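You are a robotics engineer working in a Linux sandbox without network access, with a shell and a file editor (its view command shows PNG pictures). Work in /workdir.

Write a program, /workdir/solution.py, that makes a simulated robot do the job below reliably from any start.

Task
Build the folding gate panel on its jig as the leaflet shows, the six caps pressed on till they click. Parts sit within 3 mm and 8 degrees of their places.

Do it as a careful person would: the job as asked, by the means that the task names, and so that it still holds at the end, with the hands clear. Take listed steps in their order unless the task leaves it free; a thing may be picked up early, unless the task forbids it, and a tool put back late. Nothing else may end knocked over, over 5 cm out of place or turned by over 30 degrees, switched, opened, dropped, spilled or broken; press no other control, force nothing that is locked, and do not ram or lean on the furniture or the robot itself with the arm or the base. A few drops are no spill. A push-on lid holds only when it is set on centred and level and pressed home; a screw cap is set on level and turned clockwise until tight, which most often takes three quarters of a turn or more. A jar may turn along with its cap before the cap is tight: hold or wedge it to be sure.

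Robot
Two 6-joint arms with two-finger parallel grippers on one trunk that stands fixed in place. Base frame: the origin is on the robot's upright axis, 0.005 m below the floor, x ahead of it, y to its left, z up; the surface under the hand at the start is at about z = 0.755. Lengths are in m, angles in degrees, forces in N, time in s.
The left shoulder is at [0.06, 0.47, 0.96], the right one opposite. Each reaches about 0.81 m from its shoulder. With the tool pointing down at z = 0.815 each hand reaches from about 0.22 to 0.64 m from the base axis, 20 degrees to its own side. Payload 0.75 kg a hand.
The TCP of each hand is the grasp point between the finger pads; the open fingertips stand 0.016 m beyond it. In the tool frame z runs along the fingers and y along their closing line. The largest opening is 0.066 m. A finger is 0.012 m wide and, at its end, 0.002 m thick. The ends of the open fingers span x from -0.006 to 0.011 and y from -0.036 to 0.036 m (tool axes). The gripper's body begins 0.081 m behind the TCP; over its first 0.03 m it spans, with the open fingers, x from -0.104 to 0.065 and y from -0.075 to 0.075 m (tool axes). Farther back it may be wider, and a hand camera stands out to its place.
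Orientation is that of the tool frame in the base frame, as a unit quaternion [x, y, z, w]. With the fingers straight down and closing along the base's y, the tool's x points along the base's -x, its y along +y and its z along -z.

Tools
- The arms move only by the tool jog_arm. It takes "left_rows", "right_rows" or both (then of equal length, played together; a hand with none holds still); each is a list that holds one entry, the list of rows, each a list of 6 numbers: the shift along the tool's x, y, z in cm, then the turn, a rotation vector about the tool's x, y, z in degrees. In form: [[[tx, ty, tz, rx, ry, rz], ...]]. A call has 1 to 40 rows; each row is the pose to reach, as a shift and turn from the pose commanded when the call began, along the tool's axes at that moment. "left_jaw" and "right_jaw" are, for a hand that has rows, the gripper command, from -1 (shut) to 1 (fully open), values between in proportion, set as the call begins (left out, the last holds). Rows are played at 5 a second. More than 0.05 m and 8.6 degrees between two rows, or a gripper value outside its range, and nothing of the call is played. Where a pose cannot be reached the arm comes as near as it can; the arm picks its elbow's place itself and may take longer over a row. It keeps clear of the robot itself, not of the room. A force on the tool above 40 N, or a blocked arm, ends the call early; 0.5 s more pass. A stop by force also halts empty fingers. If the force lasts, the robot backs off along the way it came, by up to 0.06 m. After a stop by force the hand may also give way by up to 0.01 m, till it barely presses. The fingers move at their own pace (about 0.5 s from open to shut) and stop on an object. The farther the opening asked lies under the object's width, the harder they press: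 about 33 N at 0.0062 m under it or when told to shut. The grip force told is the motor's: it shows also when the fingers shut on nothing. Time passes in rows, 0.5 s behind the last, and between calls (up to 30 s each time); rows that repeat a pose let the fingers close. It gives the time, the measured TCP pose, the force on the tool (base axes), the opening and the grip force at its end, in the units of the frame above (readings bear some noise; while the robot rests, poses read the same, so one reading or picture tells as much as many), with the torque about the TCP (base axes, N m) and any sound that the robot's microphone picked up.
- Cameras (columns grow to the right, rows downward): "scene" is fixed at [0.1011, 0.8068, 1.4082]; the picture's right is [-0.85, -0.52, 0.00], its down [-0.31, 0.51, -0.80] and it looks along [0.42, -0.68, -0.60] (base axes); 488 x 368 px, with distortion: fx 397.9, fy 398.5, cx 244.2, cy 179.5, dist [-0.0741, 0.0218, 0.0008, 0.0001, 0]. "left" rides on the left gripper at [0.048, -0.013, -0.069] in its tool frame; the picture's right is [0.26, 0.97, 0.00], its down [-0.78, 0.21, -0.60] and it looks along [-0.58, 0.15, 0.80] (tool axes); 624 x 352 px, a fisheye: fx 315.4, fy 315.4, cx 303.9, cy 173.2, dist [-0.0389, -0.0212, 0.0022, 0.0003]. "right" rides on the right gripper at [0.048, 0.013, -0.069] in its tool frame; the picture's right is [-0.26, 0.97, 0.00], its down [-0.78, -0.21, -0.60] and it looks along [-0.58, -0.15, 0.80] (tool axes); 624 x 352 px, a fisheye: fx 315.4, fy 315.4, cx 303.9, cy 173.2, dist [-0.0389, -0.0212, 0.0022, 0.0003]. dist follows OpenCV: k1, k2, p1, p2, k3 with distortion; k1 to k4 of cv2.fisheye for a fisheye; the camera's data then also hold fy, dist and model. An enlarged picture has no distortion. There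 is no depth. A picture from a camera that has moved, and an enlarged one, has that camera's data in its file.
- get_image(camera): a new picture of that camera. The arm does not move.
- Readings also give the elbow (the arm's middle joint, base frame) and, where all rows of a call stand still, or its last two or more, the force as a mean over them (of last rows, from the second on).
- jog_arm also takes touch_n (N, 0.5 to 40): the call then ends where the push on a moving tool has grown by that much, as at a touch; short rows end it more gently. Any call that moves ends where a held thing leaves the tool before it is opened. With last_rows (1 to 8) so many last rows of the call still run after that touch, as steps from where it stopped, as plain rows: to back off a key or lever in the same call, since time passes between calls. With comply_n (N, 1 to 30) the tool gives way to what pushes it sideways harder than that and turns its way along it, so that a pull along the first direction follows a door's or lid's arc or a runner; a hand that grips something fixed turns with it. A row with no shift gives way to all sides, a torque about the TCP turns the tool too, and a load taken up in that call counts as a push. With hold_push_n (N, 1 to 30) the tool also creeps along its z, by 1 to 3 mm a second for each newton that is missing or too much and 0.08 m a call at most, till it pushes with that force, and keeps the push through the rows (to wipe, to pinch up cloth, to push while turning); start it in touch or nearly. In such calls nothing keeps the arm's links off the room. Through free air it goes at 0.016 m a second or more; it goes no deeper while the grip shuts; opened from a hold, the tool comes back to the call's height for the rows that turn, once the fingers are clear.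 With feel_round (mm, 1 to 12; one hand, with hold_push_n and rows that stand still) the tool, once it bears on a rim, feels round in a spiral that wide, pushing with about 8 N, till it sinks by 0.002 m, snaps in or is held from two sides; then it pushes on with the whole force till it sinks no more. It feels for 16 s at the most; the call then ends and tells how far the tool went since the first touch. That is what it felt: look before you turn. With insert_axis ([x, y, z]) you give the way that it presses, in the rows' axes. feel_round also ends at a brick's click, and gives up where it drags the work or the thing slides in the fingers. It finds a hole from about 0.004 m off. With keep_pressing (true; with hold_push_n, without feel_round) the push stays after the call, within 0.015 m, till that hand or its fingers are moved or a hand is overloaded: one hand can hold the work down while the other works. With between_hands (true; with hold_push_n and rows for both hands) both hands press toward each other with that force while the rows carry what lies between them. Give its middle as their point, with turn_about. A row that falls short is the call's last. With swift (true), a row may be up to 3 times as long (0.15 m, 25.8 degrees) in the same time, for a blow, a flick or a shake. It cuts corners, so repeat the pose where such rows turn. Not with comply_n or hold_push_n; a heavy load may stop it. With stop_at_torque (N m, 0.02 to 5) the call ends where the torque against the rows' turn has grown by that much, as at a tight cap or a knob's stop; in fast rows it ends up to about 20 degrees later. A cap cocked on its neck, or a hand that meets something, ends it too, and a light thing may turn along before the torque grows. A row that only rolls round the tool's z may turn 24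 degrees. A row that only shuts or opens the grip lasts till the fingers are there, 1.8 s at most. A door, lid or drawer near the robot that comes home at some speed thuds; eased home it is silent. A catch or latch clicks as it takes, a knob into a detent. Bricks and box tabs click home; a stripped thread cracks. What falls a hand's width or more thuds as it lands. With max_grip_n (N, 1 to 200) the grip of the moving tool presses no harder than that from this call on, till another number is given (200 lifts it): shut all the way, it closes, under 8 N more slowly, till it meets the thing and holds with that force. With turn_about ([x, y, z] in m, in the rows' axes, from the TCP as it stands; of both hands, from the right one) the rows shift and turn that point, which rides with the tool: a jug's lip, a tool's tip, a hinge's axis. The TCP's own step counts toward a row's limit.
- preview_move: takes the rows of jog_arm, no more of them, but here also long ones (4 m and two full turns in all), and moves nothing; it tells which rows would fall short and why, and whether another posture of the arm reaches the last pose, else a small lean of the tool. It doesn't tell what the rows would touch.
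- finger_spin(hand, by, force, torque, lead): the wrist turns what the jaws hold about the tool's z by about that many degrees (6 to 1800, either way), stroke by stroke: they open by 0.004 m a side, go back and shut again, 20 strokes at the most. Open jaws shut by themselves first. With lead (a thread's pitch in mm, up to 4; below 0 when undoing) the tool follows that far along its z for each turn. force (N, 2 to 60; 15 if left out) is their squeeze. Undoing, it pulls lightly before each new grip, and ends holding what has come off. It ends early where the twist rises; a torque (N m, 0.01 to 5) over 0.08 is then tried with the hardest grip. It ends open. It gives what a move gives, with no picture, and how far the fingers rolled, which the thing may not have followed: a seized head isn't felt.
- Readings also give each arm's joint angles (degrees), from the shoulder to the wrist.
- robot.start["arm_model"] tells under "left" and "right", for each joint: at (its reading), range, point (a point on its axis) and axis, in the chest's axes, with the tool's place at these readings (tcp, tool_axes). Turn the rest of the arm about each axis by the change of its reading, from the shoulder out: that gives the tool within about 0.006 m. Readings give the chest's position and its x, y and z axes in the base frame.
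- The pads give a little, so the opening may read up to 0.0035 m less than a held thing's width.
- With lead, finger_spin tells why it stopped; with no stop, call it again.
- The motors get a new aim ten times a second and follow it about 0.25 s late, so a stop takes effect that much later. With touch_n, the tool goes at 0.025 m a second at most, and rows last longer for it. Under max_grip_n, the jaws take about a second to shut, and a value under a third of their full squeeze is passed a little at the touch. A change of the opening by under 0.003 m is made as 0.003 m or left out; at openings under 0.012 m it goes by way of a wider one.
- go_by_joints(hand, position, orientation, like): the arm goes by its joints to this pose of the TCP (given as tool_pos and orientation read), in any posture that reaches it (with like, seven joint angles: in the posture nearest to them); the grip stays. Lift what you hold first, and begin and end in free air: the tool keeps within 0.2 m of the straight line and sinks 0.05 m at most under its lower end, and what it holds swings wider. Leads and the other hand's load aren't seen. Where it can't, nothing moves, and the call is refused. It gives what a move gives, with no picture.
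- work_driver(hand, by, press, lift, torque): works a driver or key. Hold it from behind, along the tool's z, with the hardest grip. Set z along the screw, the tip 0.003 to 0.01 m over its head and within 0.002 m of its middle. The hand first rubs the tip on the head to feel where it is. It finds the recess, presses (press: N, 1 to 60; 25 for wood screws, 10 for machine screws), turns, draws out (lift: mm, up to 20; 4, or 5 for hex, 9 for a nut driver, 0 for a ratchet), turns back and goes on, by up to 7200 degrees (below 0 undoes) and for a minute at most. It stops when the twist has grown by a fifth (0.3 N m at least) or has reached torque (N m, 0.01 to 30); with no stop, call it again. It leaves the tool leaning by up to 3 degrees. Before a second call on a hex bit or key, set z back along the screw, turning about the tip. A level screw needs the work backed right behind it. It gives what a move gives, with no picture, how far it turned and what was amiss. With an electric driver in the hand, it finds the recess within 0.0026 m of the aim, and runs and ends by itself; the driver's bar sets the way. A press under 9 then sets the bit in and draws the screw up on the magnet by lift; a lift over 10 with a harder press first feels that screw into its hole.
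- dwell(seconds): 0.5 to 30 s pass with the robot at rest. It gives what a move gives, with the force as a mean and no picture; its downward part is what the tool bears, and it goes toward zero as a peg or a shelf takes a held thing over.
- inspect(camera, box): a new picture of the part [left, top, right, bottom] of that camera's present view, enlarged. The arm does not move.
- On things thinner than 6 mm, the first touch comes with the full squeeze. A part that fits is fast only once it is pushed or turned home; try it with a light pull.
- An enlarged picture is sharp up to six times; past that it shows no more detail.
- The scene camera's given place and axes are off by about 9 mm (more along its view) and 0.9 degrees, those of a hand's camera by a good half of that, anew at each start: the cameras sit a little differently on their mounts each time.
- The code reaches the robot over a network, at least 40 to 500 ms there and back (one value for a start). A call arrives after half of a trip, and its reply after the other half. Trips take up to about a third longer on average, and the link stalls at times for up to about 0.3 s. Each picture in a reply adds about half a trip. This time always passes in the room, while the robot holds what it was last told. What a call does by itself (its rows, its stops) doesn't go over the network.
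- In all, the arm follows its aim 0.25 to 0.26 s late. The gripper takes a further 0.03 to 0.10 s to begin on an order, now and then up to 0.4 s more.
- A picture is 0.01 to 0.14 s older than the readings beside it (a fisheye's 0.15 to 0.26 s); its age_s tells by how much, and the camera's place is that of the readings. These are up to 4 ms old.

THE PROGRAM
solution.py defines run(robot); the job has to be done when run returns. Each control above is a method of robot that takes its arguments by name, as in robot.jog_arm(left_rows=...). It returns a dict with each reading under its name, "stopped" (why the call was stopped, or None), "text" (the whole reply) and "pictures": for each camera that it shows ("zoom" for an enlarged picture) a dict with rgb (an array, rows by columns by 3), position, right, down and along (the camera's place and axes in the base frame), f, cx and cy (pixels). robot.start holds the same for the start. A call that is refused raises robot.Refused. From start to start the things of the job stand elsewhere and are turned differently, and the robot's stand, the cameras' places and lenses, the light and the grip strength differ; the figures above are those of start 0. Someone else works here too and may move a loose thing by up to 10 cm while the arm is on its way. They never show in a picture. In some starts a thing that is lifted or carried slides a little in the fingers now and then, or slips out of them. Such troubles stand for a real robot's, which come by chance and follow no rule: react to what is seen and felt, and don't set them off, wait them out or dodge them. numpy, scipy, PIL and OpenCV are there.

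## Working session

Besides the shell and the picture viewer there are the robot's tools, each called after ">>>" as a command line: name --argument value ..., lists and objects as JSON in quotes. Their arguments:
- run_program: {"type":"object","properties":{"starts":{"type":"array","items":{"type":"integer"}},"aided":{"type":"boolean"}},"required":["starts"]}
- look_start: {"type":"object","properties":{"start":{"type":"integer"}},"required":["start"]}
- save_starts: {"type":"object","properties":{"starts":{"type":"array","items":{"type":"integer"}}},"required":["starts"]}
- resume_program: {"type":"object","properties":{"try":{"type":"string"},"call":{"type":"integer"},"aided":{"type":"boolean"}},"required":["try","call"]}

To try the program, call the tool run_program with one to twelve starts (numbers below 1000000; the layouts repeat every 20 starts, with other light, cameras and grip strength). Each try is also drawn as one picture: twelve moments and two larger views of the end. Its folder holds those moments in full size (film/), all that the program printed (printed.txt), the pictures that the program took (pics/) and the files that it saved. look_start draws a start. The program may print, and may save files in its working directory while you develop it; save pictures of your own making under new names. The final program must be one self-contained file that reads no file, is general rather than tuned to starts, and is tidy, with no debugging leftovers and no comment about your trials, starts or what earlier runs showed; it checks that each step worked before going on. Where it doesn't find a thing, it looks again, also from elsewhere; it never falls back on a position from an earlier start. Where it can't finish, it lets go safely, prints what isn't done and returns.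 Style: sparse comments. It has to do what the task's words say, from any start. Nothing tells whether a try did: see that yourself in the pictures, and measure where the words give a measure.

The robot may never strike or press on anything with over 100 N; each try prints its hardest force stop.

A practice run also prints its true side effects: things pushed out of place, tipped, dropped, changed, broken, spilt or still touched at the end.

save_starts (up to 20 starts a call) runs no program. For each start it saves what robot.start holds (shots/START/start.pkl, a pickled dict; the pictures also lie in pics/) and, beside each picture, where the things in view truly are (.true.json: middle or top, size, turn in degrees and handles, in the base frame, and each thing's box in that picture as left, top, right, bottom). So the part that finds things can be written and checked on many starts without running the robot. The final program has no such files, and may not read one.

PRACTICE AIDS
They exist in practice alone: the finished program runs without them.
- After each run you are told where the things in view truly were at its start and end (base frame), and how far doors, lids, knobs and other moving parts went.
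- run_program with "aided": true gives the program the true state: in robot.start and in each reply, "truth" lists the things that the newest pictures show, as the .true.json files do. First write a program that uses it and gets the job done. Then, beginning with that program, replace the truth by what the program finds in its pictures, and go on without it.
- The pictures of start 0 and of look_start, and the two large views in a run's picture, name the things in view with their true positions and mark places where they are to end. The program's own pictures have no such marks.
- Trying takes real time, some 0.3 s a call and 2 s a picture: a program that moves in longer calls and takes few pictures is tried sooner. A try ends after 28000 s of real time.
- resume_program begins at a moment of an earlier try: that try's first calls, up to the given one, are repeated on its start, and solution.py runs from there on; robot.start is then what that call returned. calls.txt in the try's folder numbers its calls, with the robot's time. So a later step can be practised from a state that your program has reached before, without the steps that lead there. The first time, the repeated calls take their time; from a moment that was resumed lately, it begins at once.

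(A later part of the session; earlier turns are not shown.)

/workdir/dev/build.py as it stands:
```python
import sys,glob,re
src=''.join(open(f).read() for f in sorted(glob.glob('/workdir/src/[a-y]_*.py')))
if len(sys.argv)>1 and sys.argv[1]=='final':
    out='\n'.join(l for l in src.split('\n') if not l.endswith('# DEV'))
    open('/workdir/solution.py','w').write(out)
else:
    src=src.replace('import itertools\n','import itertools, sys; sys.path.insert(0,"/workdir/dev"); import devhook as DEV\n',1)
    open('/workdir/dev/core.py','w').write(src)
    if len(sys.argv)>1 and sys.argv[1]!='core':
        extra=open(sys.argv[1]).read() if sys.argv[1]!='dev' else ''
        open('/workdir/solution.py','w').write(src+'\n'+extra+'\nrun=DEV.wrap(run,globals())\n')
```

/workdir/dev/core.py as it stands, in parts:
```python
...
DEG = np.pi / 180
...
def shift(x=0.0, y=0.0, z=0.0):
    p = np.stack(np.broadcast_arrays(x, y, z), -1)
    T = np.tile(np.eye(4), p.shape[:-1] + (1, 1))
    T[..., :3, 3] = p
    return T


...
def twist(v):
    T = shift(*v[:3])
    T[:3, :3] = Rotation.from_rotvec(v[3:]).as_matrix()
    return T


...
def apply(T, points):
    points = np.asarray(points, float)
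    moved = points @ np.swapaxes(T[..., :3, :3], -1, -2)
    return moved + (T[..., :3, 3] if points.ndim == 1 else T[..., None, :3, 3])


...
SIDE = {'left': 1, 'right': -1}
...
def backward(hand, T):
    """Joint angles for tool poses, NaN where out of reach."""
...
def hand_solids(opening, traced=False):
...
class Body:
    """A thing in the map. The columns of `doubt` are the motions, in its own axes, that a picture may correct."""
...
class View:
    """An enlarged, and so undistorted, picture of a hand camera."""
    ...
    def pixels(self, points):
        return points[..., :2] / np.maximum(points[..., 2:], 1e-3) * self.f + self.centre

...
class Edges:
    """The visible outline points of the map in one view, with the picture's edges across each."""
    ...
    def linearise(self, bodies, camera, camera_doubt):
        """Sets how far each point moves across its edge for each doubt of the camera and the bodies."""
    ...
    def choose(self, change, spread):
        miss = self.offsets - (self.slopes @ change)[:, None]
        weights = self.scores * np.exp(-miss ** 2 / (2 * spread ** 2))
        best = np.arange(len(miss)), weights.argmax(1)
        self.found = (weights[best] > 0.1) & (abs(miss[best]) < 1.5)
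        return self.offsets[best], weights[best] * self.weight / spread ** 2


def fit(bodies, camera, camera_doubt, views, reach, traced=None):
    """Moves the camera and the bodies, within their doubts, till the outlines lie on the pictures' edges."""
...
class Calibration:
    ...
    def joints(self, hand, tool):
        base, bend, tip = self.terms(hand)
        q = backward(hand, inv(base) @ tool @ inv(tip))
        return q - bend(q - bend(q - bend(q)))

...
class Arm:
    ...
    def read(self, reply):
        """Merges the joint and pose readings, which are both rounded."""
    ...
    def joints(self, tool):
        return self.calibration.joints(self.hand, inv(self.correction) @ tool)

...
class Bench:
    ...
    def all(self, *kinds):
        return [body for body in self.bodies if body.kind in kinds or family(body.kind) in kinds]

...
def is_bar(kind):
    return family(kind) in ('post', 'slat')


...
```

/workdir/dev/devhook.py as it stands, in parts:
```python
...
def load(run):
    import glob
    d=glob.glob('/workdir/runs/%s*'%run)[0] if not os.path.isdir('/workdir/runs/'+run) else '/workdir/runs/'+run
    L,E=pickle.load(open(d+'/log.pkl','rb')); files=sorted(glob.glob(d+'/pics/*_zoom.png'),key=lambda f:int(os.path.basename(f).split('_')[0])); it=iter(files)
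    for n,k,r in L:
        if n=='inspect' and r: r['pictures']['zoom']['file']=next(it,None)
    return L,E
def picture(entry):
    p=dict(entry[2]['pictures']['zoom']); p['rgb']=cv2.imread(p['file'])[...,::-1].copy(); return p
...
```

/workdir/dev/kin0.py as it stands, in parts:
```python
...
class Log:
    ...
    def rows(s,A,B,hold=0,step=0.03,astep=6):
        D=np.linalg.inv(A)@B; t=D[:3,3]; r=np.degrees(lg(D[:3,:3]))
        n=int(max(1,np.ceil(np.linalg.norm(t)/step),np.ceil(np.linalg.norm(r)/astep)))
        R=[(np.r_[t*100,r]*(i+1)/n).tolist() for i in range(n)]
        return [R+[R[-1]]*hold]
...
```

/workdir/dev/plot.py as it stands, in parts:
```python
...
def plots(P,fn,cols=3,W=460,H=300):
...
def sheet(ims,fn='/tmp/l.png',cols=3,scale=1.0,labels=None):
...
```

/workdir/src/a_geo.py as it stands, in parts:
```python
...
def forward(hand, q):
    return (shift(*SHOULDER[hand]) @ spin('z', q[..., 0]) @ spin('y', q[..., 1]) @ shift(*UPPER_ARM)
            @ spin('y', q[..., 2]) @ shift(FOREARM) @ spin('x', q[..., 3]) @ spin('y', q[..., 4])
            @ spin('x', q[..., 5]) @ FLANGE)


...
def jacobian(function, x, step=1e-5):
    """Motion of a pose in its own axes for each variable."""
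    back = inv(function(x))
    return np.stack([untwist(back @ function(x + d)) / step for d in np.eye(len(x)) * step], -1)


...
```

View /tmp/l.png

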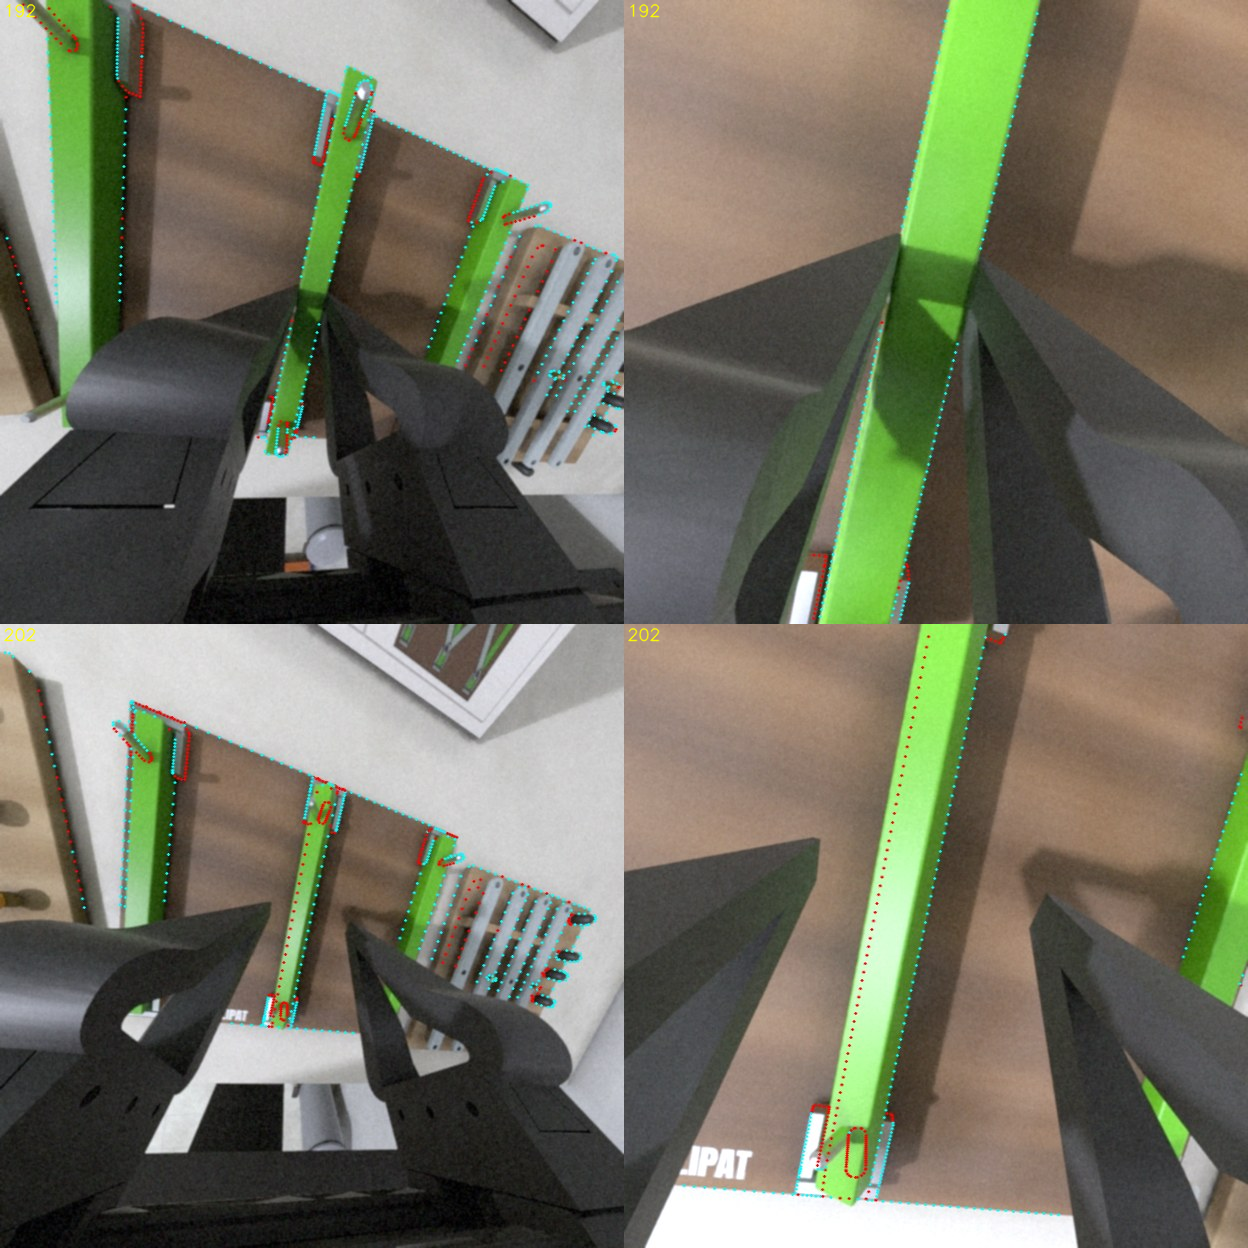

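```bash
cd /workdir && cat > dev/joints.py <<'EOF'
import sys; sys.path.insert(0,'/workdir/dev')
from core import *
def series(run):
    """list of (call, hand, name, q, command, reply, kwargs) for every move"""
    L,E=DEV.load(run); out=[]; cmd={}
    class A: pass
    for i,(n,k,r) in enumerate(L):
        if r is None: continue
        for h in SIDE:
            a=A(); a.hand=h
            if n=='go_by_joints' and k['hand']==h:
                T=shift(*np.multiply(k['position'],1000)); T[:3,:3]=Rotation.from_quat(k['orientation']).as_matrix(); cmd[h]=T
            elif n=='jog_arm' and h+'_rows' in k and h in cmd:
                cmd[h]=cmd[h]@twist(np.array(k[h+'_rows'][0][-1])*np.r_[[10]*3,[DEG]*3])
            else: continue
            Arm.read(a,r); out.append((i,h,n,a.q,backward(h,cmd[h]),r,k))
    return out
if __name__=='__main__':
    S=series(sys.argv[1]); rng=[tuple(map(int,a.split('-'))) for a in sys.argv[2:]]; last={}
    for i,h,n,q,c,r,k in S:
        if any(a<=i<=b for a,b in rng):
            q0,c0=last[h]; rows=np.array(k[h+'_rows'][0]) if n=='jog_arm' else np.ones((0,6))
            f=lambda v:' '.join('%5.2f'%x for x in v/DEG)
            print(i,h[0],'G' if not len(rows) else 't' if abs(rows[:,3:]).max()<1e-4 else 'r',len(rows),'dc',f(c-c0),'| dq',f(q-q0),'| lag',f(q-c),'|',r[h+'_wrist_force'], (q/DEG).round() if not len(rows) else '')
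        last[h]=q,c
EOF
python dev/joints.py 017 176-195 222-233 257-273 297-315
```

```text
176 l G 0 dc  0.38 48.61 -35.59  2.93 -11.01 -7.85 | dq  0.51 47.64 -34.75  2.39 -11.01 -7.24 | lag  0.19  0.39  1.25 -0.34  0.06  0.11 | [-7.8, 13.9, 0.9] [-59.  49. -30.  34.  62. 107.]
179 l r 6 dc -0.56  5.78  1.06  2.46 -5.59 -3.53 | dq -0.56  6.06  0.46  2.42 -5.14 -3.28 | lag  0.19  0.66  0.65 -0.37  0.51  0.36 | [-7.9, 14.4, 2.9] 
182 l t 1 dc  0.54  0.05  0.02 -0.02 -0.35  0.43 | dq  0.09  0.04 -0.10 -0.02 -0.29  0.07 | lag -0.26  0.65  0.54 -0.37  0.57 -0.00 | [-7.6, 12.0, 2.5] 
183 l t 1 dc  0.08 -0.03  0.06  0.00 -0.06  0.05 | dq  0.14  0.00  0.03  0.08 -0.19  0.01 | lag -0.20  0.69  0.51 -0.29  0.45 -0.04 | [-5.9, 7.7, 2.0] 
184 l t 1 dc -0.47  0.01  0.12  0.10  0.15 -0.51 | dq -0.02  0.01 -0.00  0.12  0.02 -0.19 | lag  0.25  0.69  0.38 -0.27  0.32  0.28 | [-3.6, 4.9, 1.1] 
185 l r 2 dc -0.09 -1.87  1.37  0.70 -1.46 -1.17 | dq -0.12 -0.02  0.62  0.50 -1.25 -1.02 | lag  0.22  2.55 -0.37 -0.48  0.54  0.43 | [9.8, -16.8, -7.6] 
186 l t 1 dc  0.03 -0.67  0.99  0.13 -0.27 -0.21 | dq  0.00 -0.50  0.94  0.11 -0.19 -0.20 | lag  0.20  2.72 -0.42 -0.49  0.62  0.43 | [11.1, -18.4, -6.9] 
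187 l t 1 dc  0.03 -0.07 -0.03 -0.05  0.06  0.10 | dq  0.00 -0.08  0.25  0.10 -0.09 -0.18 | lag  0.16  2.72 -0.14 -0.35  0.47  0.15 | [7.0, -12.3, -7.1] 
188 l t 1 dc  0.14  0.00 -0.17 -0.09  0.06  0.25 | dq -0.00 -0.06  0.02 -0.00 -0.00  0.11 | lag  0.02  2.66  0.05 -0.26  0.41  0.00 | [8.3, -13.1, -8.3] 
189 l r 2 dc -0.00  0.01 -0.30 -0.12  0.46  0.15 | dq -0.01 -0.23  0.09 -0.01  0.01  0.30 | lag  0.01  2.42  0.44 -0.16 -0.04  0.15 | [5.1, -8.2, -7.9] 
190 l t 2 dc -0.10  1.01 -0.19  0.37 -0.59 -0.71 | dq  0.02  0.01 -0.02  0.16 -0.34 -0.48 | lag  0.14  1.42  0.61 -0.36  0.21  0.38 | [1.9, -3.1, -2.1] 
193 l t 1 dc  0.11 -0.14  0.54  0.16 -0.38 -0.20 | dq  0.01  0.00  0.02  0.17 -0.38 -0.20 | lag  0.04  1.57  0.09 -0.35  0.20  0.38 | [4.6, -8.2, -2.7] 
194 l t 1 dc  0.15  0.28  0.54  0.36 -0.74 -0.50 | dq -0.00  0.00  0.28  0.30 -0.61 -0.41 | lag -0.12  1.29 -0.17 -0.41  0.33  0.46 | [4.8, -7.4, -0.2] 
195 l t 2 dc -0.45  1.17  0.39  0.79 -0.97 -1.62 | dq -0.03  0.24  0.53  0.89 -0.98 -1.69 | lag  0.30  0.36 -0.03 -0.32  0.32  0.40 | [1.8, -3.3, 5.8] 
222 l r 3 dc -0.00 -4.55 -0.88  3.73  3.73 -5.47 | dq -0.07 -4.61 -0.89  4.11  3.60 -5.72 | lag  0.17  2.07  0.47  0.12  0.04  0.14 | [-0.4, 0.2, -7.2] 
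223 l G 0 dc -46.34 21.38 -36.64 25.43 -10.41 -63.41 | dq -46.81 19.78 -36.33 25.28 -10.38 -63.30 | lag -0.30  0.47  0.77 -0.03  0.07  0.26 | [-8.9, 16.3, 1.3] [ -60.   49.  -29.  -12.   38. -148.]
226 l r 6 dc  0.11  4.95  0.57 -3.03 -5.02  3.43 | dq  0.26  4.90  0.66 -2.73 -4.76  3.40 | lag -0.15  0.43  0.87  0.27  0.33  0.22 | [-8.4, 13.0, 3.6] 
231 l t 1 dc  0.18  0.98 -1.32 -0.03  0.37  0.13 | dq  0.10  1.04 -1.41 -0.06  0.07  0.02 | lag -0.23  0.49  0.78  0.24  0.03  0.11 | [-8.9, 14.1, 3.7] 
232 l t 2 dc -0.35  0.34  1.02 -0.23 -1.40  0.09 | dq  0.06  0.27  0.04 -0.23 -0.92  0.09 | lag  0.18  0.42 -0.20  0.24  0.51  0.11 | [0.5, -1.7, 5.8] 
233 l t 1 dc -0.13  0.31  0.31 -0.14 -0.63  0.10 | dq -0.03  0.05  0.13 -0.18 -0.69  0.01 | lag  0.28  0.15 -0.39  0.21  0.45  0.02 | [1.6, -1.3, 7.4] 
257 l r 3 dc -0.02 -4.26 -1.17  0.97  4.90 -2.59 | dq -0.06 -4.24 -1.22  1.30  5.01 -2.85 | lag  0.03  1.73  0.70  0.03 -0.23  0.10 | [-0.7, -0.3, -7.1] 
258 l G 0 dc  4.20 21.44 -36.78 -3.19 -3.97 -47.56 | dq  4.05 20.17 -36.79 -3.33 -3.62 -47.26 | lag -0.11  0.46  0.69 -0.11  0.13  0.40 | [-14.0, 5.5, 0.4] [-27.  45. -25. -21.  66. -96.]
261 l r 5 dc -0.03  4.05  2.21 -1.47 -4.65  3.56 | dq  0.07  4.05  1.49 -0.87 -4.48  2.61 | lag -0.02  0.46 -0.03  0.49  0.30 -0.55 | [-1.7, 1.1, 3.8] 
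264 l t 1 dc -0.25  0.74 -2.14  0.29  1.21 -0.84 | dq -0.09  0.71 -1.27  0.01  0.62 -0.49 | lag  0.13  0.43  0.84  0.22 -0.29 -0.20 | [-13.6, 6.9, 2.6] 
265 l t 1 dc  0.26 -0.18  0.11  0.00  0.16  0.22 | dq -0.01  0.01 -0.04  0.05  0.25  0.26 | lag -0.14  0.62  0.69  0.27 -0.20 -0.16 | [-12.6, 5.7, 1.0] 
266 l t 1 dc  0.04  0.04 -0.01 -0.01 -0.01  0.05 | dq  0.00  0.00  0.00  0.00  0.00  0.00 | lag -0.18  0.58  0.70  0.27 -0.18 -0.21 | [-11.4, 6.3, 1.2] 
267 l r 2 dc  0.05 -1.76  1.68 -0.57 -1.48  0.72 | dq  0.01 -0.06  0.86 -0.49 -0.98  0.59 | lag -0.21  2.29 -0.12  0.36  0.31 -0.34 | [16.7, -9.0, -5.5] 
268 l t 1 dc  0.12 -0.33 -0.30  0.12  0.62 -0.16 | dq  0.19 -0.42  0.14 -0.10  0.09  0.31 | lag -0.15  2.19  0.33  0.13 -0.22  0.12 | [12.0, -7.8, -6.6] 
271 l t 2 dc -0.33  0.58  0.67 -0.24 -1.27  0.24 | dq  0.04  0.02  0.21 -0.17 -0.68  0.11 | lag  0.22  1.63 -0.13  0.21  0.37 -0.01 | [12.8, -4.9, -2.7] 
272 l t 2 dc -0.03  0.59  0.87 -0.33 -1.35  0.63 | dq -0.05  0.00  0.93 -0.41 -1.22  0.61 | lag  0.20  1.05 -0.08  0.12  0.50 -0.03 | [10.1, -5.2, -0.9] 
273 l t 2 dc -0.01  1.61 -1.03 -0.14 -0.54  0.25 | dq -0.05  0.88 -0.00 -0.03 -0.80  0.29 | lag  0.16  0.33  0.94  0.23  0.24  0.00 | [-12.0, 6.3, 4.1] 
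297 r G 0 dc -0.38 51.82 -45.09 -0.50 -6.93  3.30 | dq -0.12 50.82 -44.30 -0.30 -6.85  2.78 | lag  0.17  0.41  1.03  0.39  0.19 -0.33 | [-9.7, -12.8, 1.4] [ 55.  52. -39. -23.  77. -82.]
300 r r 5 dc -0.01  4.09  2.18 -0.73 -4.59  2.54 | dq -0.03  4.01  1.49 -0.53 -4.78  2.30 | lag  0.15  0.32  0.34  0.59  0.00 -0.58 | [1.1, 1.6, 3.2] 
303 r r 2 dc  0.40  0.46 -1.48 -0.45  0.76  0.28 | dq  0.14  0.57 -0.82 -0.86  0.48  1.02 | lag -0.11  0.44  1.01  0.19 -0.27  0.16 | [-9.9, -15.1, 2.1] 
304 r r 2 dc -0.44 -1.61  0.76  0.67 -0.03 -1.04 | dq -0.08  0.06 -0.09  0.49  0.36 -0.91 | lag  0.25  2.11  0.16  0.01  0.12  0.29 | [9.5, 13.7, -5.1] 
305 r t 1 dc  0.01  0.31 -0.51  0.03  0.19 -0.08 | dq  0.00  0.00  0.00  0.01  0.03  0.03 | lag  0.24  1.81  0.67 -0.01 -0.04  0.39 | [2.3, 5.2, -4.2] 
306 r t 1 dc -0.00  0.15 -0.40  0.03  0.22 -0.10 | dq -0.06 -0.02 -0.17  0.09  0.11 -0.22 | lag  0.18  1.63  0.89  0.05 -0.15  0.27 | [-4.2, -5.4, -4.5] 
307 r t 1 dc -0.04  0.10 -0.20  0.01  0.07 -0.08 | dq  0.00  0.00  0.00  0.00  0.00  0.00 | lag  0.23  1.53  1.09  0.04 -0.22  0.35 | [-2.8, -5.1, -4.1] 
308 r r 2 dc  0.40 -1.83  1.45 -0.43 -0.99  0.70 | dq  0.01 -0.90  0.48 -0.07 -0.48 -0.20 | lag -0.17  2.46  0.13  0.41  0.29 -0.55 | [14.0, 19.7, -5.1] 
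309 r r 2 dc  0.04  1.66 -0.90 -0.12 -0.04  0.86 | dq  0.06 -0.00 -0.07 -0.32 -0.29  1.10 | lag -0.14  0.80  0.95  0.21  0.05 -0.30 | [-5.6, -7.7, -0.6] 
310 r t 1 dc -0.22 -0.99  2.13 -0.15 -1.12  0.29 | dq  0.01  0.01  1.40 -0.10 -1.10  0.30 | lag  0.09  1.80  0.22  0.26  0.06 -0.30 | [8.5, 13.2, -3.0] 
313 r t 2 dc  0.31  1.68 -0.83 -0.12 -0.64  0.66 | dq -0.02  0.17  0.10 -0.10 -0.78  0.60 | lag -0.24  0.29  1.16  0.29 -0.07 -0.36 | [-7.9, -10.3, 1.7] 
314 r t 2 dc -0.03 -0.10  2.26 -0.34 -1.97  0.95 | dq  0.09  0.09  1.27 -0.60 -1.83  0.82 | lag -0.12  0.48  0.16  0.02  0.08 -0.49 | [2.0, 4.6, 3.2] 
315 r t 1 dc  0.01  0.53  0.32 -0.14 -0.76  0.40 | dq  0.13 -0.02  0.21 -0.49 -0.48  0.60 | lag -0.01 -0.07  0.06 -0.32  0.36 -0.29 | [5.1, 7.1, 11.1] 
```

```bash
cd /workdir && cat dev/plot.py && cat > dev/fric.py <<'EOF'
import sys; sys.path.insert(0,'/workdir/dev')
from joints import *
def torques(h,q,r):
    T=forward(h,q); J=jacobian(lambda x:forward(h,x),q); R=T[:3,:3]
    w=np.r_[R.T@r[h+'_wrist_force']/1000,R.T@r[h+'_ft_torque']]
    return J.T@w
def table(run):
    rows={h:[] for h in SIDE}
    for i,h,n,q,c,r,k in series(run):
        R=np.array(k[h+'_rows'][0]) if n=='jog_arm' else np.ones((0,6))
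        kind=0 if not len(R) else 1 if abs(R[:,3:]).max()<1e-4 else 2
        rows[h].append(np.r_[i,kind,q/DEG,c/DEG,torques(h,q,r),r[h+'_gripper_width']])
    return {h:np.array(v) for h,v in rows.items() if v}
if __name__=='__main__':
    T=table(sys.argv[1]); rng=[tuple(map(int,a.split('-'))) for a in sys.argv[2:]]
    f=lambda v:' '.join('%5.2f'%x for x in v)
    for h,D in T.items():
        for a,b in zip(D,D[1:]):
            if any(x<=b[0]<=y for x,y in rng): print(int(b[0]),h[0],'Gtr'[int(b[1])],'dq',f(b[2:8]-a[2:8]),'| lag',f(b[2:8]-b[8:14]),'| tau',f(b[14:20]))
EOF
python dev/fric.py 017 176-195 222-233 297-315; python - <<'EOF'
import sys; sys.path.insert(0,'/workdir/dev')
import devhook as D
L,E=D.load('017'); print(L[231][2]['text']); 
for i in (229,230,234,235): print(i,L[i][0],L[i][2].get('left_wrist_force'),L[i][2].get('left_ft_torque'),L[i][2].get('left_tool_pos'))
EOF
```

```text
import numpy as np, cv2
def plots(P,fn,cols=3,W=460,H=300):
    out=np.full((H*((len(P)+cols-1)//cols),W*cols,3),255,np.uint8)
    C=[(200,0,0),(0,0,220),(0,150,0),(150,0,150),(0,140,200),(90,90,90)]
    for i,(title,S) in enumerate(P):
        im=out[H*(i//cols):H*(i//cols+1),W*(i%cols):W*(i%cols+1)]
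        X=np.concatenate([s[0] for s in S]);Y=np.concatenate([s[1] for s in S])
        x0,x1,y0,y1=X.min(),X.max()+1e-9,Y.min(),Y.max()+1e-9
        f=lambda x,y:(int(50+(x-x0)/(x1-x0)*(W-60)),int(H-22-(y-y0)/(y1-y0)*(H-44)))
        for t in np.linspace(0,1,5):
            x=x0+t*(x1-x0);y=y0+t*(y1-y0)
            cv2.line(im,f(x,y0),f(x,y1),(225,)*3);cv2.line(im,f(x0,y),f(x1,y),(225,)*3)
            cv2.putText(im,'%.3g'%x,(f(x,y0)[0]-22,H-6),0,.38,(0,0,0));cv2.putText(im,'%.3g'%y,(2,f(x0,y)[1]+4),0,.38,(0,0,0))
        cv2.putText(im,title,(60,14),0,.45,(0,0,0))
        for k,s in enumerate(S):
            p=[f(x,y) for x,y in zip(s[0],s[1])]
            for a in p: cv2.circle(im,a,2,C[k%6],-1)
            if len(s)<3:
                for a,b in zip(p,p[1:]): cv2.line(im,a,b,C[k%6],1,cv2.LINE_AA)
    cv2.imwrite(fn,out)
def sheet(ims,fn='/tmp/l.png',cols=3,scale=1.0,labels=None):
    ims=[cv2.resize(i,None,fx=scale,fy=scale,interpolation=cv2.INTER_AREA if scale<1 else cv2.INTER_CUBIC) for i in ims]
    ims=[np.dstack([i]*3) if i.ndim==2 else i for i in ims]
    H=max(i.shape[0] for i in ims);W=max(i.shape[1] for i in ims)
    out=np.zeros((H*((len(ims)+cols-1)//cols),W*min(cols,len(ims)),3),np.uint8)
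    for k,i in enumerate(ims):
        y,x=H*(k//cols),W*(k%cols); out[y:y+i.shape[0],x:x+i.shape[1]]=i[...,::-1]
        if labels is not None: cv2.putText(out,str(labels[k]),(x+3,y+16),0,.55,(0,255,255),1,cv2.LINE_AA)
    cv2.imwrite(fn,out)
176 l G dq  0.51 47.64 -34.75  2.39 -11.01 -7.24 | lag  0.19  0.39  1.25 -0.34  0.06  0.11 | tau  1.99  1.49  4.17 -0.45  3.35 -0.02
179 l r dq -0.56  6.06  0.46  2.42 -5.14 -3.28 | lag  0.19  0.66  0.65 -0.37  0.51  0.36 | tau  2.09  1.37  4.22 -0.46  3.43 -0.03
182 l t dq  0.09  0.04 -0.10 -0.02 -0.29  0.07 | lag -0.26  0.65  0.54 -0.37  0.57 -0.00 | tau  1.29  1.21  3.67 -0.51  2.93 -0.02
183 l t dq  0.14  0.00  0.03  0.08 -0.19  0.01 | lag -0.20  0.69  0.51 -0.29  0.45 -0.04 | tau  0.47  0.71  2.46 -0.50  2.03 -0.07
184 l t dq -0.02  0.01 -0.00  0.12  0.02 -0.19 | lag  0.25  0.69  0.38 -0.27  0.32  0.28 | tau  0.38  0.60  1.66 -0.32  1.34 -0.02
185 l r dq -0.12 -0.02  0.62  0.50 -1.25 -1.02 | lag  0.22  2.55 -0.37 -0.48  0.54  0.43 | tau -1.74  1.42 -3.12  0.05 -3.24 -0.06
186 l t dq  0.00 -0.50  0.94  0.11 -0.19 -0.20 | lag  0.20  2.72 -0.42 -0.49  0.62  0.43 | tau -1.71  0.62 -4.02  0.20 -3.61 -0.11
187 l t dq  0.00 -0.08  0.25  0.10 -0.09 -0.18 | lag  0.16  2.72 -0.14 -0.35  0.47  0.15 | tau -1.40  1.88 -1.90 -0.08 -2.43 -0.04
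188 l t dq -0.00 -0.06  0.02 -0.00 -0.00  0.11 | lag  0.02  2.66  0.05 -0.26  0.41  0.00 | tau -1.17  2.33 -1.96  0.01 -2.67  0.00
189 l r dq -0.01 -0.23  0.09 -0.01  0.01  0.30 | lag  0.01  2.42  0.44 -0.16 -0.04  0.15 | tau -0.87  2.96 -0.48 -0.21 -1.80  0.02
190 l t dq  0.02  0.01 -0.02  0.16 -0.34 -0.48 | lag  0.14  1.42  0.61 -0.36  0.21  0.38 | tau -0.14  0.91 -0.14 -0.14 -0.34 -0.02
193 l t dq  0.01  0.00  0.02  0.17 -0.38 -0.20 | lag  0.04  1.57  0.09 -0.35  0.20  0.38 | tau -0.80  0.29 -1.67  0.02 -1.38 -0.07
194 l t dq -0.00  0.00  0.28  0.30 -0.61 -0.41 | lag -0.12  1.29 -0.17 -0.41  0.33  0.46 | tau -0.43 -1.09 -2.28  0.28 -1.27 -0.03
195 l t dq -0.03  0.24  0.53  0.89 -0.98 -1.69 | lag  0.30  0.36 -0.03 -0.32  0.32  0.40 | tau -0.25 -3.81 -2.68  0.49 -0.46 -0.03
222 l r dq -0.07 -4.61 -0.89  4.11  3.60 -5.72 | lag  0.17  2.07  0.47  0.12  0.04  0.14 | tau  0.19  3.25  1.91  0.46 -0.24 -0.05
223 l G dq -46.81 19.78 -36.33 25.28 -10.38 -63.30 | lag -0.30  0.47  0.77 -0.03  0.07  0.26 | tau -0.11  1.03  4.17  0.13  2.66 -0.04
226 l r dq  0.26  4.90  0.66 -2.73 -4.76  3.40 | lag -0.15  0.43  0.87  0.27  0.33  0.22 | tau -0.97  0.42  3.40  0.09  2.46  0.06
231 l t dq  0.10  1.04 -1.41 -0.06  0.07  0.02 | lag -0.23  0.49  0.78  0.24  0.03  0.11 | tau -0.78  0.11  3.19  0.10  2.14  0.04
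232 l t dq  0.06  0.27  0.04 -0.23 -0.92  0.09 | lag  0.18  0.42 -0.20  0.24  0.51  0.11 | tau -0.35 -3.84 -2.41 -0.11 -0.55  0.09
233 l t dq -0.03  0.05  0.13 -0.18 -0.69  0.01 | lag  0.28  0.15 -0.39  0.21  0.45  0.02 | tau  0.44 -4.89 -3.04 -0.10 -0.76  0.03
297 r G dq -0.12 50.82 -44.30 -0.30 -6.85  2.78 | lag  0.17  0.41  1.03  0.39  0.19 -0.33 | tau -1.05  1.29  3.89  0.41  3.48  0.03
300 r r dq -0.03  4.01  1.49 -0.53 -4.78  2.30 | lag  0.15  0.32  0.34  0.59  0.00 -0.58 | tau  0.08 -1.88 -1.21 -0.16 -0.12 -0.02
303 r r dq  0.14  0.57 -0.82 -0.86  0.48  1.02 | lag -0.11  0.44  1.01  0.19 -0.27  0.16 | tau -1.69  1.45  4.14  0.34  3.34  0.04
304 r r dq -0.08  0.06 -0.09  0.49  0.36 -0.91 | lag  0.25  2.11  0.16  0.01  0.12  0.29 | tau  1.25  0.41 -2.97 -0.10 -3.12  0.03
305 r t dq  0.00  0.00  0.00  0.01  0.03  0.03 | lag  0.24  1.81  0.67 -0.01 -0.04  0.39 | tau  1.06  1.57 -0.27  0.24 -1.08 -0.02
306 r t dq -0.06 -0.02 -0.17  0.09  0.11 -0.22 | lag  0.18  1.63  0.89  0.05 -0.15  0.27 | tau -0.25  3.43  2.95  0.47  1.07 -0.00
307 r t dq  0.00  0.00  0.00  0.00  0.00  0.00 | lag  0.23  1.53  1.09  0.04 -0.22  0.35 | tau -0.72  2.98  2.49  0.24  0.83  0.02
308 r r dq  0.01 -0.90  0.48 -0.07 -0.48 -0.20 | lag -0.17  2.46  0.13  0.41  0.29 -0.55 | tau  1.70 -0.52 -4.86 -0.04 -4.54  0.01
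309 r r dq  0.06 -0.00 -0.07 -0.32 -0.29  1.10 | lag -0.14  0.80  0.95  0.21  0.05 -0.30 | tau -0.77  2.04  3.02  0.41  2.13  0.01
310 r t dq  0.01  0.01  1.40 -0.10 -1.10  0.30 | lag  0.09  1.80  0.22  0.26  0.06 -0.30 | tau  1.48 -0.55 -3.28  0.08 -2.88  0.01
313 r t dq -0.02  0.17  0.10 -0.10 -0.78  0.60 | lag -0.24  0.29  1.16  0.29 -0.07 -0.36 | tau -0.85  1.38  3.41  0.43  2.83  0.03
314 r t dq  0.09  0.09  1.27 -0.60 -1.83  0.82 | lag -0.12  0.48  0.16  0.02  0.08 -0.49 | tau  0.85 -2.45 -2.13 -0.26 -0.74  0.01
315 r t dq  0.13 -0.02  0.21 -0.49 -0.48  0.60 | lag -0.01 -0.07  0.06 -0.32  0.36 -0.29 | tau  0.50 -7.52 -5.43 -1.09 -1.34 -0.01
time_s: 261.4
left_tool_pos: [0.3679, -0.1119, 0.7887]
left_orientation: [0.71, -0.644, 0.241, 0.153]
left_wrist_force: [-8.9, 14.1, 3.7]
left_ft_torque: [-0.22, -0.23, 0.06]
left_gripper_width: 0.0151
left_grip_force: 21.2
left_joint angles: [59.6, 55.1, 0.0, 59.8, 15.0, 33.6, 145.0]
left_elbow: [0.202, 0.2281, 1.083]
right_tool_pos: [0.3172, -0.4502, 1.0944]
right_orientation: [0.0, 1.0, -0.001, 0.008]
right_wrist_force: [6.2, 0.9, 3.1]
right_ft_torque: [-0.07, -0.2, -0.04]
right_gripper_width: 0.0504
right_grip_force: 0.0
right_joint angles: [4.6, -19.4, 0.0, 103.4, -0.2, 95.1, 4.5]
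right_elbow: [0.0171, -0.4732, 1.2629]
left joints allow a turn about the tool's z of: [320.0, -30.0]
chest position: [-0.0001, -0.0, 0.9601]
chest axes: [[1.0, 0.0, 0.0], [0.0, 1.0, 0.0], [0.0, 0.0, 1.0]]
229 inspect None None None
230 inspect None None None
234 inspect None None None
235 inspect None None None
```

```bash
cd /workdir && cat > /tmp/t.py <<'EOF'
import sys; sys.path.insert(0,'/workdir/dev')
import fric
from fric import *
from plot import plots
def torques(h,q,r):
    T=forward(h,q); J=jacobian(lambda x:forward(h,x),q); R=T[:3,:3]
    Jv=R@J[:3]/1000
    return np.r_[np.linalg.solve(Jv[:,:3],Jv@Jv.T@r[h+'_wrist_force']),(J[3:].T@R.T@r[h+'_ft_torque'])[3:]]
fric.torques=torques
T=table('017'); P=[]
for j in range(6):
    P.append(('tau vs lag j%d'%j,[(D[:,2+j]-D[:,8+j],D[:,14+j],0) for D in T.values()]))
plots(P,'/tmp/p.png')
EOF
python /tmp/t.py && echo ok
```

```text
ok
```

View /tmp/p.png

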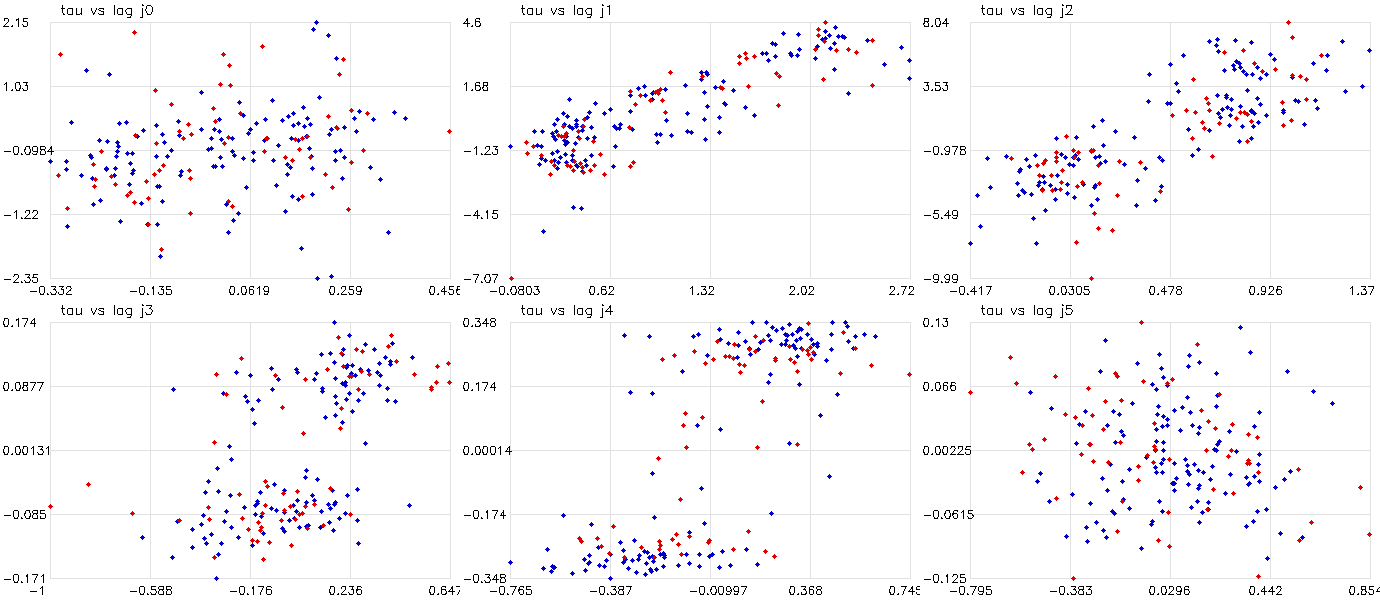

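```bash
cd /workdir && cat > /tmp/t.py <<'EOF'
import sys; sys.path.insert(0,'/workdir/dev')
from joints import *
from plot import plots
S=series('017')
rec=[]
for i,h,n,q,c,r,k in S:
    T=forward(h,q); J=jacobian(lambda x:forward(h,x),q); R=T[:3,:3]
    rec.append((h,q,c,R@J[:3]/1000,R@J[3:],np.array(r[h+'_wrist_force']),np.array(r[h+'_ft_torque'])))
def taus(mode,lam,ww=1):
    out=[]
    for h,q,c,Jv,Jw,F,M in rec:
        tw=(Jw.T@M)[3:]
        if mode=='3': t=np.linalg.solve(Jv[:,:3],(Jv[:,:3]@Jv[:,:3].T+lam**2*np.eye(3))@F)
        else:
            W=np.diag([1,1,1,ww,ww,ww])
            t=np.linalg.solve(Jv[:,:3],(Jv@W@Jv.T+lam**2*np.eye(3))@F-(ww*Jv[:,3:]@tw if mode=='6w' else 0))
        out.append(np.r_[t,tw])
    return np.array(out)
Q=np.array([r[1] for r in rec]);C=np.array([r[2] for r in rec]);H=np.array([r[0]=='left' for r in rec])
def resid(t):
    o=[]
    for j in range(3):
        e=[]
        for m in(H,~H):
            A=np.c_[t[:,j],np.ones(len(t)),np.sin(Q[:,1]+.2),np.cos(Q[:,1]+Q[:,2])][m];y=(Q-C)[m,j]/DEG
            x=np.linalg.lstsq(A,y,rcond=None)[0];e+=list(A@x-y)
        o.append(np.std(e))
    return np.array(o).round(3)
np.set_printoptions(precision=3)
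for mode in('3','6','6w'):
    for lam in(0,.05,.1,.2):
        print(mode,lam,resid(taus(mode,lam)))
for ww in(.25,.5,2,4): print(ww,resid(taus('6w',0,ww)))
t=taus('6w',0.0)
plots([('tau vs lag j%d'%j,[((Q-C)[m,j]/DEG,t[m,j],0) for m in(H,~H)]) for j in range(3)]+[('tau vs shoulder j%d'%j,[(Q[m,1]/DEG,t[m,j],0) for m in(H,~H)]) for j in range(3)],'/tmp/p.png')
EOF
python /tmp/t.py
```

```text
3 0 [0.169 0.52  0.22 ]
3 0.05 [0.169 0.506 0.224]
3 0.1 [0.169 0.464 0.234]
3 0.2 [0.168 0.312 0.267]
6 0 [0.17  0.349 0.257]
6 0.05 [0.17  0.334 0.259]
6 0.1 [0.169 0.295 0.265]
6 0.2 [0.169 0.189 0.285]
6w 0 [0.169 0.34  0.253]
6w 0.05 [0.169 0.326 0.255]
6w 0.1 [0.169 0.286 0.261]
6w 0.2 [0.169 0.182 0.281]
0.25 [0.169 0.479 0.23 ]
0.5 [0.169 0.434 0.239]
2 [0.17  0.204 0.271]
4 [0.17  0.289 0.288]
```

```bash
cd /workdir && cat > /tmp/t.py <<'EOF'
import sys; sys.path.insert(0,'/workdir/dev')
from joints import *
from plot import plots
S=series('017')
def taus(d):
    out=[]
    for i,h,n,q,c,r,k in S:
        f=lambda x:forward(h,x)@shift(z=d-199.7); J=jacobian(f,q); R=f(q)[:3,:3]
        out.append(J.T@np.r_[R.T@r[h+'_wrist_force']/1000,R.T@r[h+'_ft_torque']])
    return np.array(out)
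Q=np.array([r[3] for r in S]);C=np.array([r[4] for r in S]);H=np.array([r[1]=='left' for r in S])
def resid(t):
    o=[]
    for j in range(6):
        e=[]
        for m in(H,~H):
            A=np.c_[t[:,j],np.ones(len(t)),np.sin(Q[:,1]+.2),np.cos(Q[:,1]+Q[:,2])][m];y=(Q-C)[m,j]/DEG
            x=np.linalg.lstsq(A,y,rcond=None)[0];e+=list(A@x-y)
        o.append(np.std(e))
    return np.array(o).round(3)
np.set_printoptions(precision=3)
for d in(-20,-5,0,5,20,70): t=taus(d); print(d,resid(t),np.percentile(abs(t[:,4]),[25,50,75]))
t=taus(0)
plots([('tau vs lag j%d'%j,[((Q-C)[m,j]/DEG,t[m,j],0) for m in(H,~H)]) for j in range(3)]+[('tau vs shoulder j%d'%j,[(Q[m,1]/DEG,t[m,j],0) for m in(H,~H)]) for j in range(3)],'/tmp/p.png')
EOF
python /tmp/t.py
```

```text
-20 [0.158 0.151 0.225 0.223 0.228 0.274] [0.157 0.285 0.388]
-5 [0.157 0.155 0.21  0.218 0.206 0.274] [0.234 0.275 0.319]
0 [0.157 0.157 0.207 0.218 0.204 0.274] [0.246 0.282 0.309]
5 [0.157 0.16  0.203 0.218 0.208 0.274] [0.226 0.273 0.308]
20 [0.158 0.174 0.196 0.221 0.243 0.274] [0.135 0.244 0.351]
70 [0.163 0.25  0.195 0.248 0.304 0.274] [0.194 0.337 0.736]
```

View /tmp/p.png

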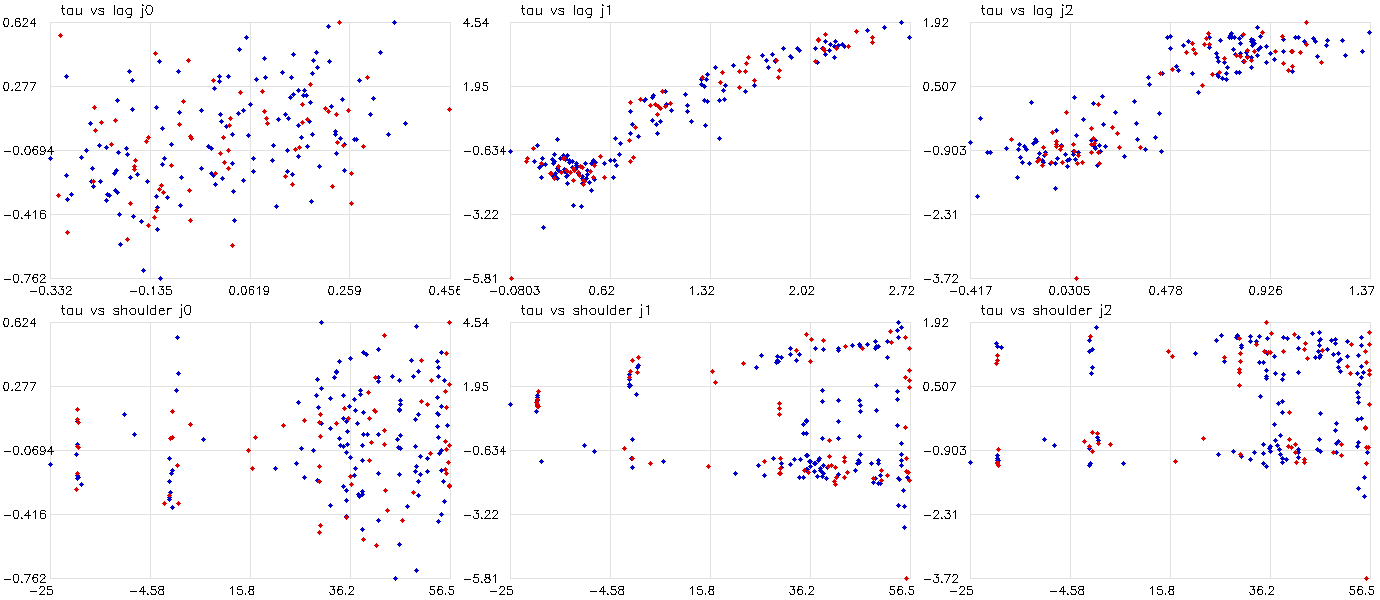

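```bash
cd /workdir
head -5 runs/017_start19/calls.txt; sed -n 228,232p runs/017_start19/calls.txt
python - <<'EOF'
import sys; sys.path.insert(0,'/workdir/dev')
import devhook as D, cv2, numpy as np
from plot import sheet
L,E=D.load('017'); ims=[]
for c in (230,270):
    raw=D.picture(L[c])['rgb']; fit=cv2.imread('runs/017_start19/fit/%04d.jpg'%c)[:,624:,::-1]
    ims+=[raw[130:430,180:480],fit[130:430,180:480]]
for c in (225,280): ims.append(cv2.imread('runs/017_start19/fit/%04d.jpg'%c)[:,624:,::-1][130:430,180:480])
sheet(ims,cols=3,scale=1.6)
EOF
```

```text
1 0.1 s get_image
2 0.4 s get_image
3 2.6 s go_by_joints
4 4.0 s go_by_joints
5 5.0 s jog_arm
228 259.3 s inspect
229 259.8 s inspect
230 260.1 s inspect
231 261.4 s jog_arm
232 262.5 s jog_arm
```

View /tmp/l.png

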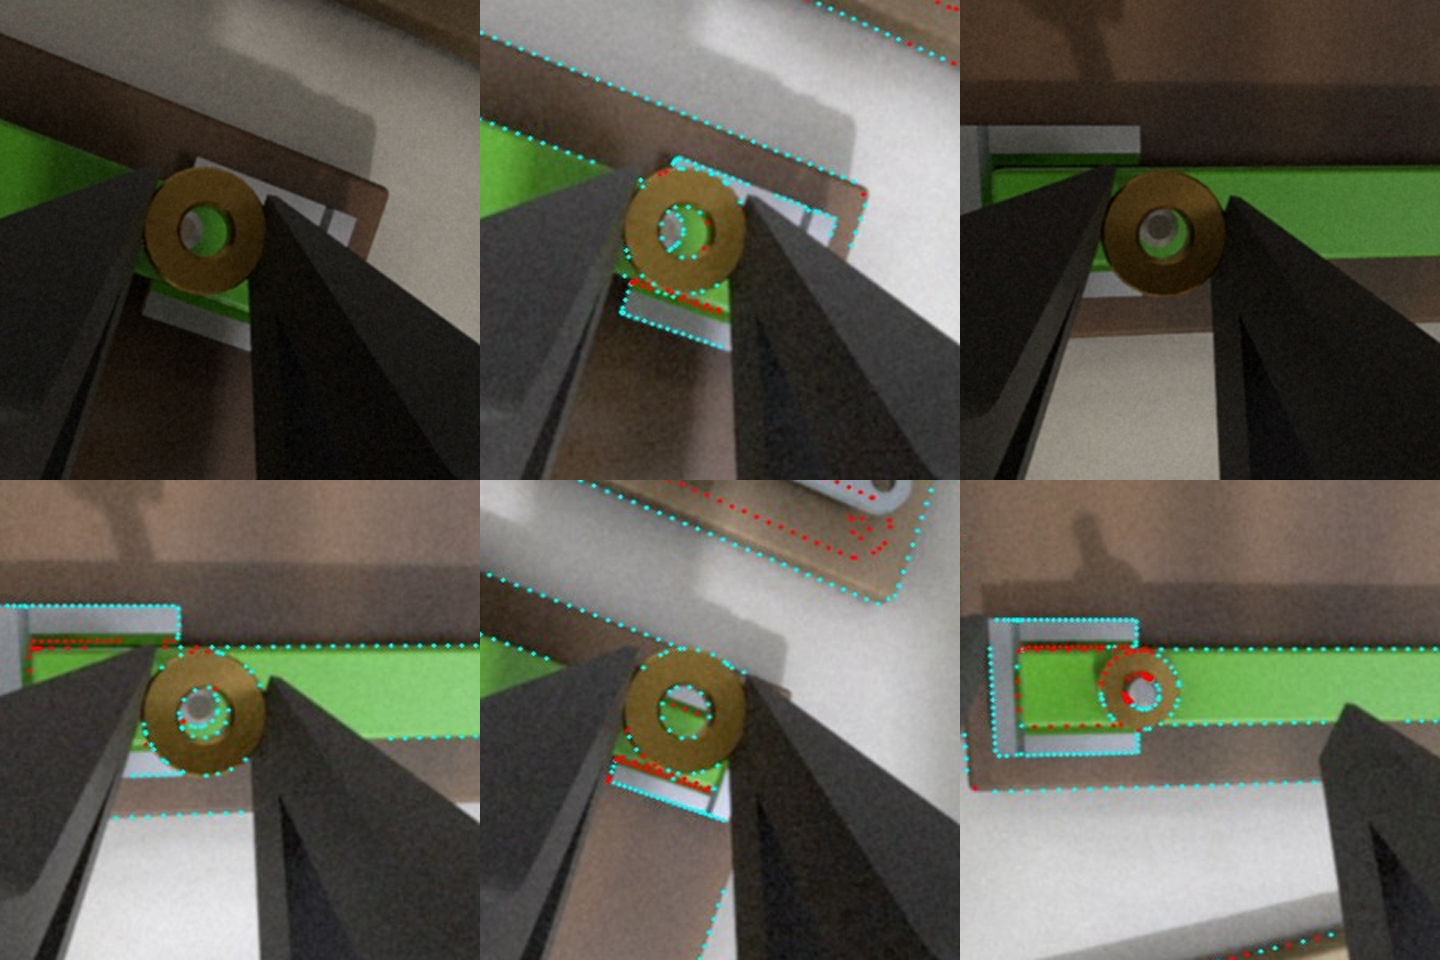

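```bash
cd /workdir && cat > dev/replay.py <<'EOF'
import sys; sys.path.insert(0,'/workdir/dev')
from core import *
from plot import sheet,plots
class Run:
    def __init__(s,run):
        s.L,s.E=DEV.load(run); s.looks={c:k for c,n,k in s.E if n=='look'}
    def views(s,c):
        k=s.looks[c]; cs=[]
        while s.L[c][0]=='inspect': cs.insert(0,c); c-=1
        return [View(DEV.picture(s.L[i]),k['white']) for i in cs[-2:]]
    def scene(s,c):
        k=s.looks[c]; B=[]
        for kind,pose,rides,e,m,d in k['bodies']:
            b=Body(kind,pose); b.rides=rides; b.edges=e; b.match=m; b.doubt=d; B.append(b)
        h=Body('hand',k['tool'],hand_solids(k['opening'])); h.rides=True
        return B+[h],k['tool']@k['mount']
def crop(e,px,half=30,size=300,dots=True):
    sc=size/(2*half); M=np.array([[sc,0,size/2-sc*px[0]],[0,sc,size/2-sc*px[1]]])
    im=cv2.warpAffine(e.view.image*1.25,M,(size,size),flags=cv2.INTER_CUBIC); im=(255*(np.clip(im,0,255)/255.)**.75).astype(np.uint8)
    if dots:
        for u,f in zip(e.pixels,e.found):
            p=M@np.r_[u,1]
            if (abs(p)<2000).all(): cv2.circle(im,tuple((p*16).astype(int)),22,(0,255,255) if f else (255,0,0),-1,cv2.LINE_AA,4)
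    return im
def edges_at(B,cam,v):
    e=Edges(B,cam,v,1.2,None); e.linearise(B,cam,np.zeros((6,0))); e.choose(np.zeros(e.slopes.shape[1]),1.0); return e
EOF
cat > /tmp/t.py <<'EOF'
import sys; sys.path.insert(0,'/workdir/dev')
from replay import *
R=Run('017'); ims=[];lab=[]
for c in (91,110,120,146,156,312):
    B,cam=R.scene(c); v=R.views(c)[0]; e=edges_at(B,cam,v)
    bar=min([b for b in B if is_bar(b.kind)],key=lambda b:norm(b.place-B[-1].place))
    for y in (-1,1):
        p=apply(inv(cam)@bar.pose,[0,y*95,18] if bar.kind=='post' else [0,y*105,-5]); ims.append(crop(e,v.pixels(p),max(22,28*145/p[2]),300)); lab.append(c)
sheet(ims,cols=4,labels=lab)
EOF
python dev/build.py && python /tmp/t.py && echo ok
```

```text
ok
```

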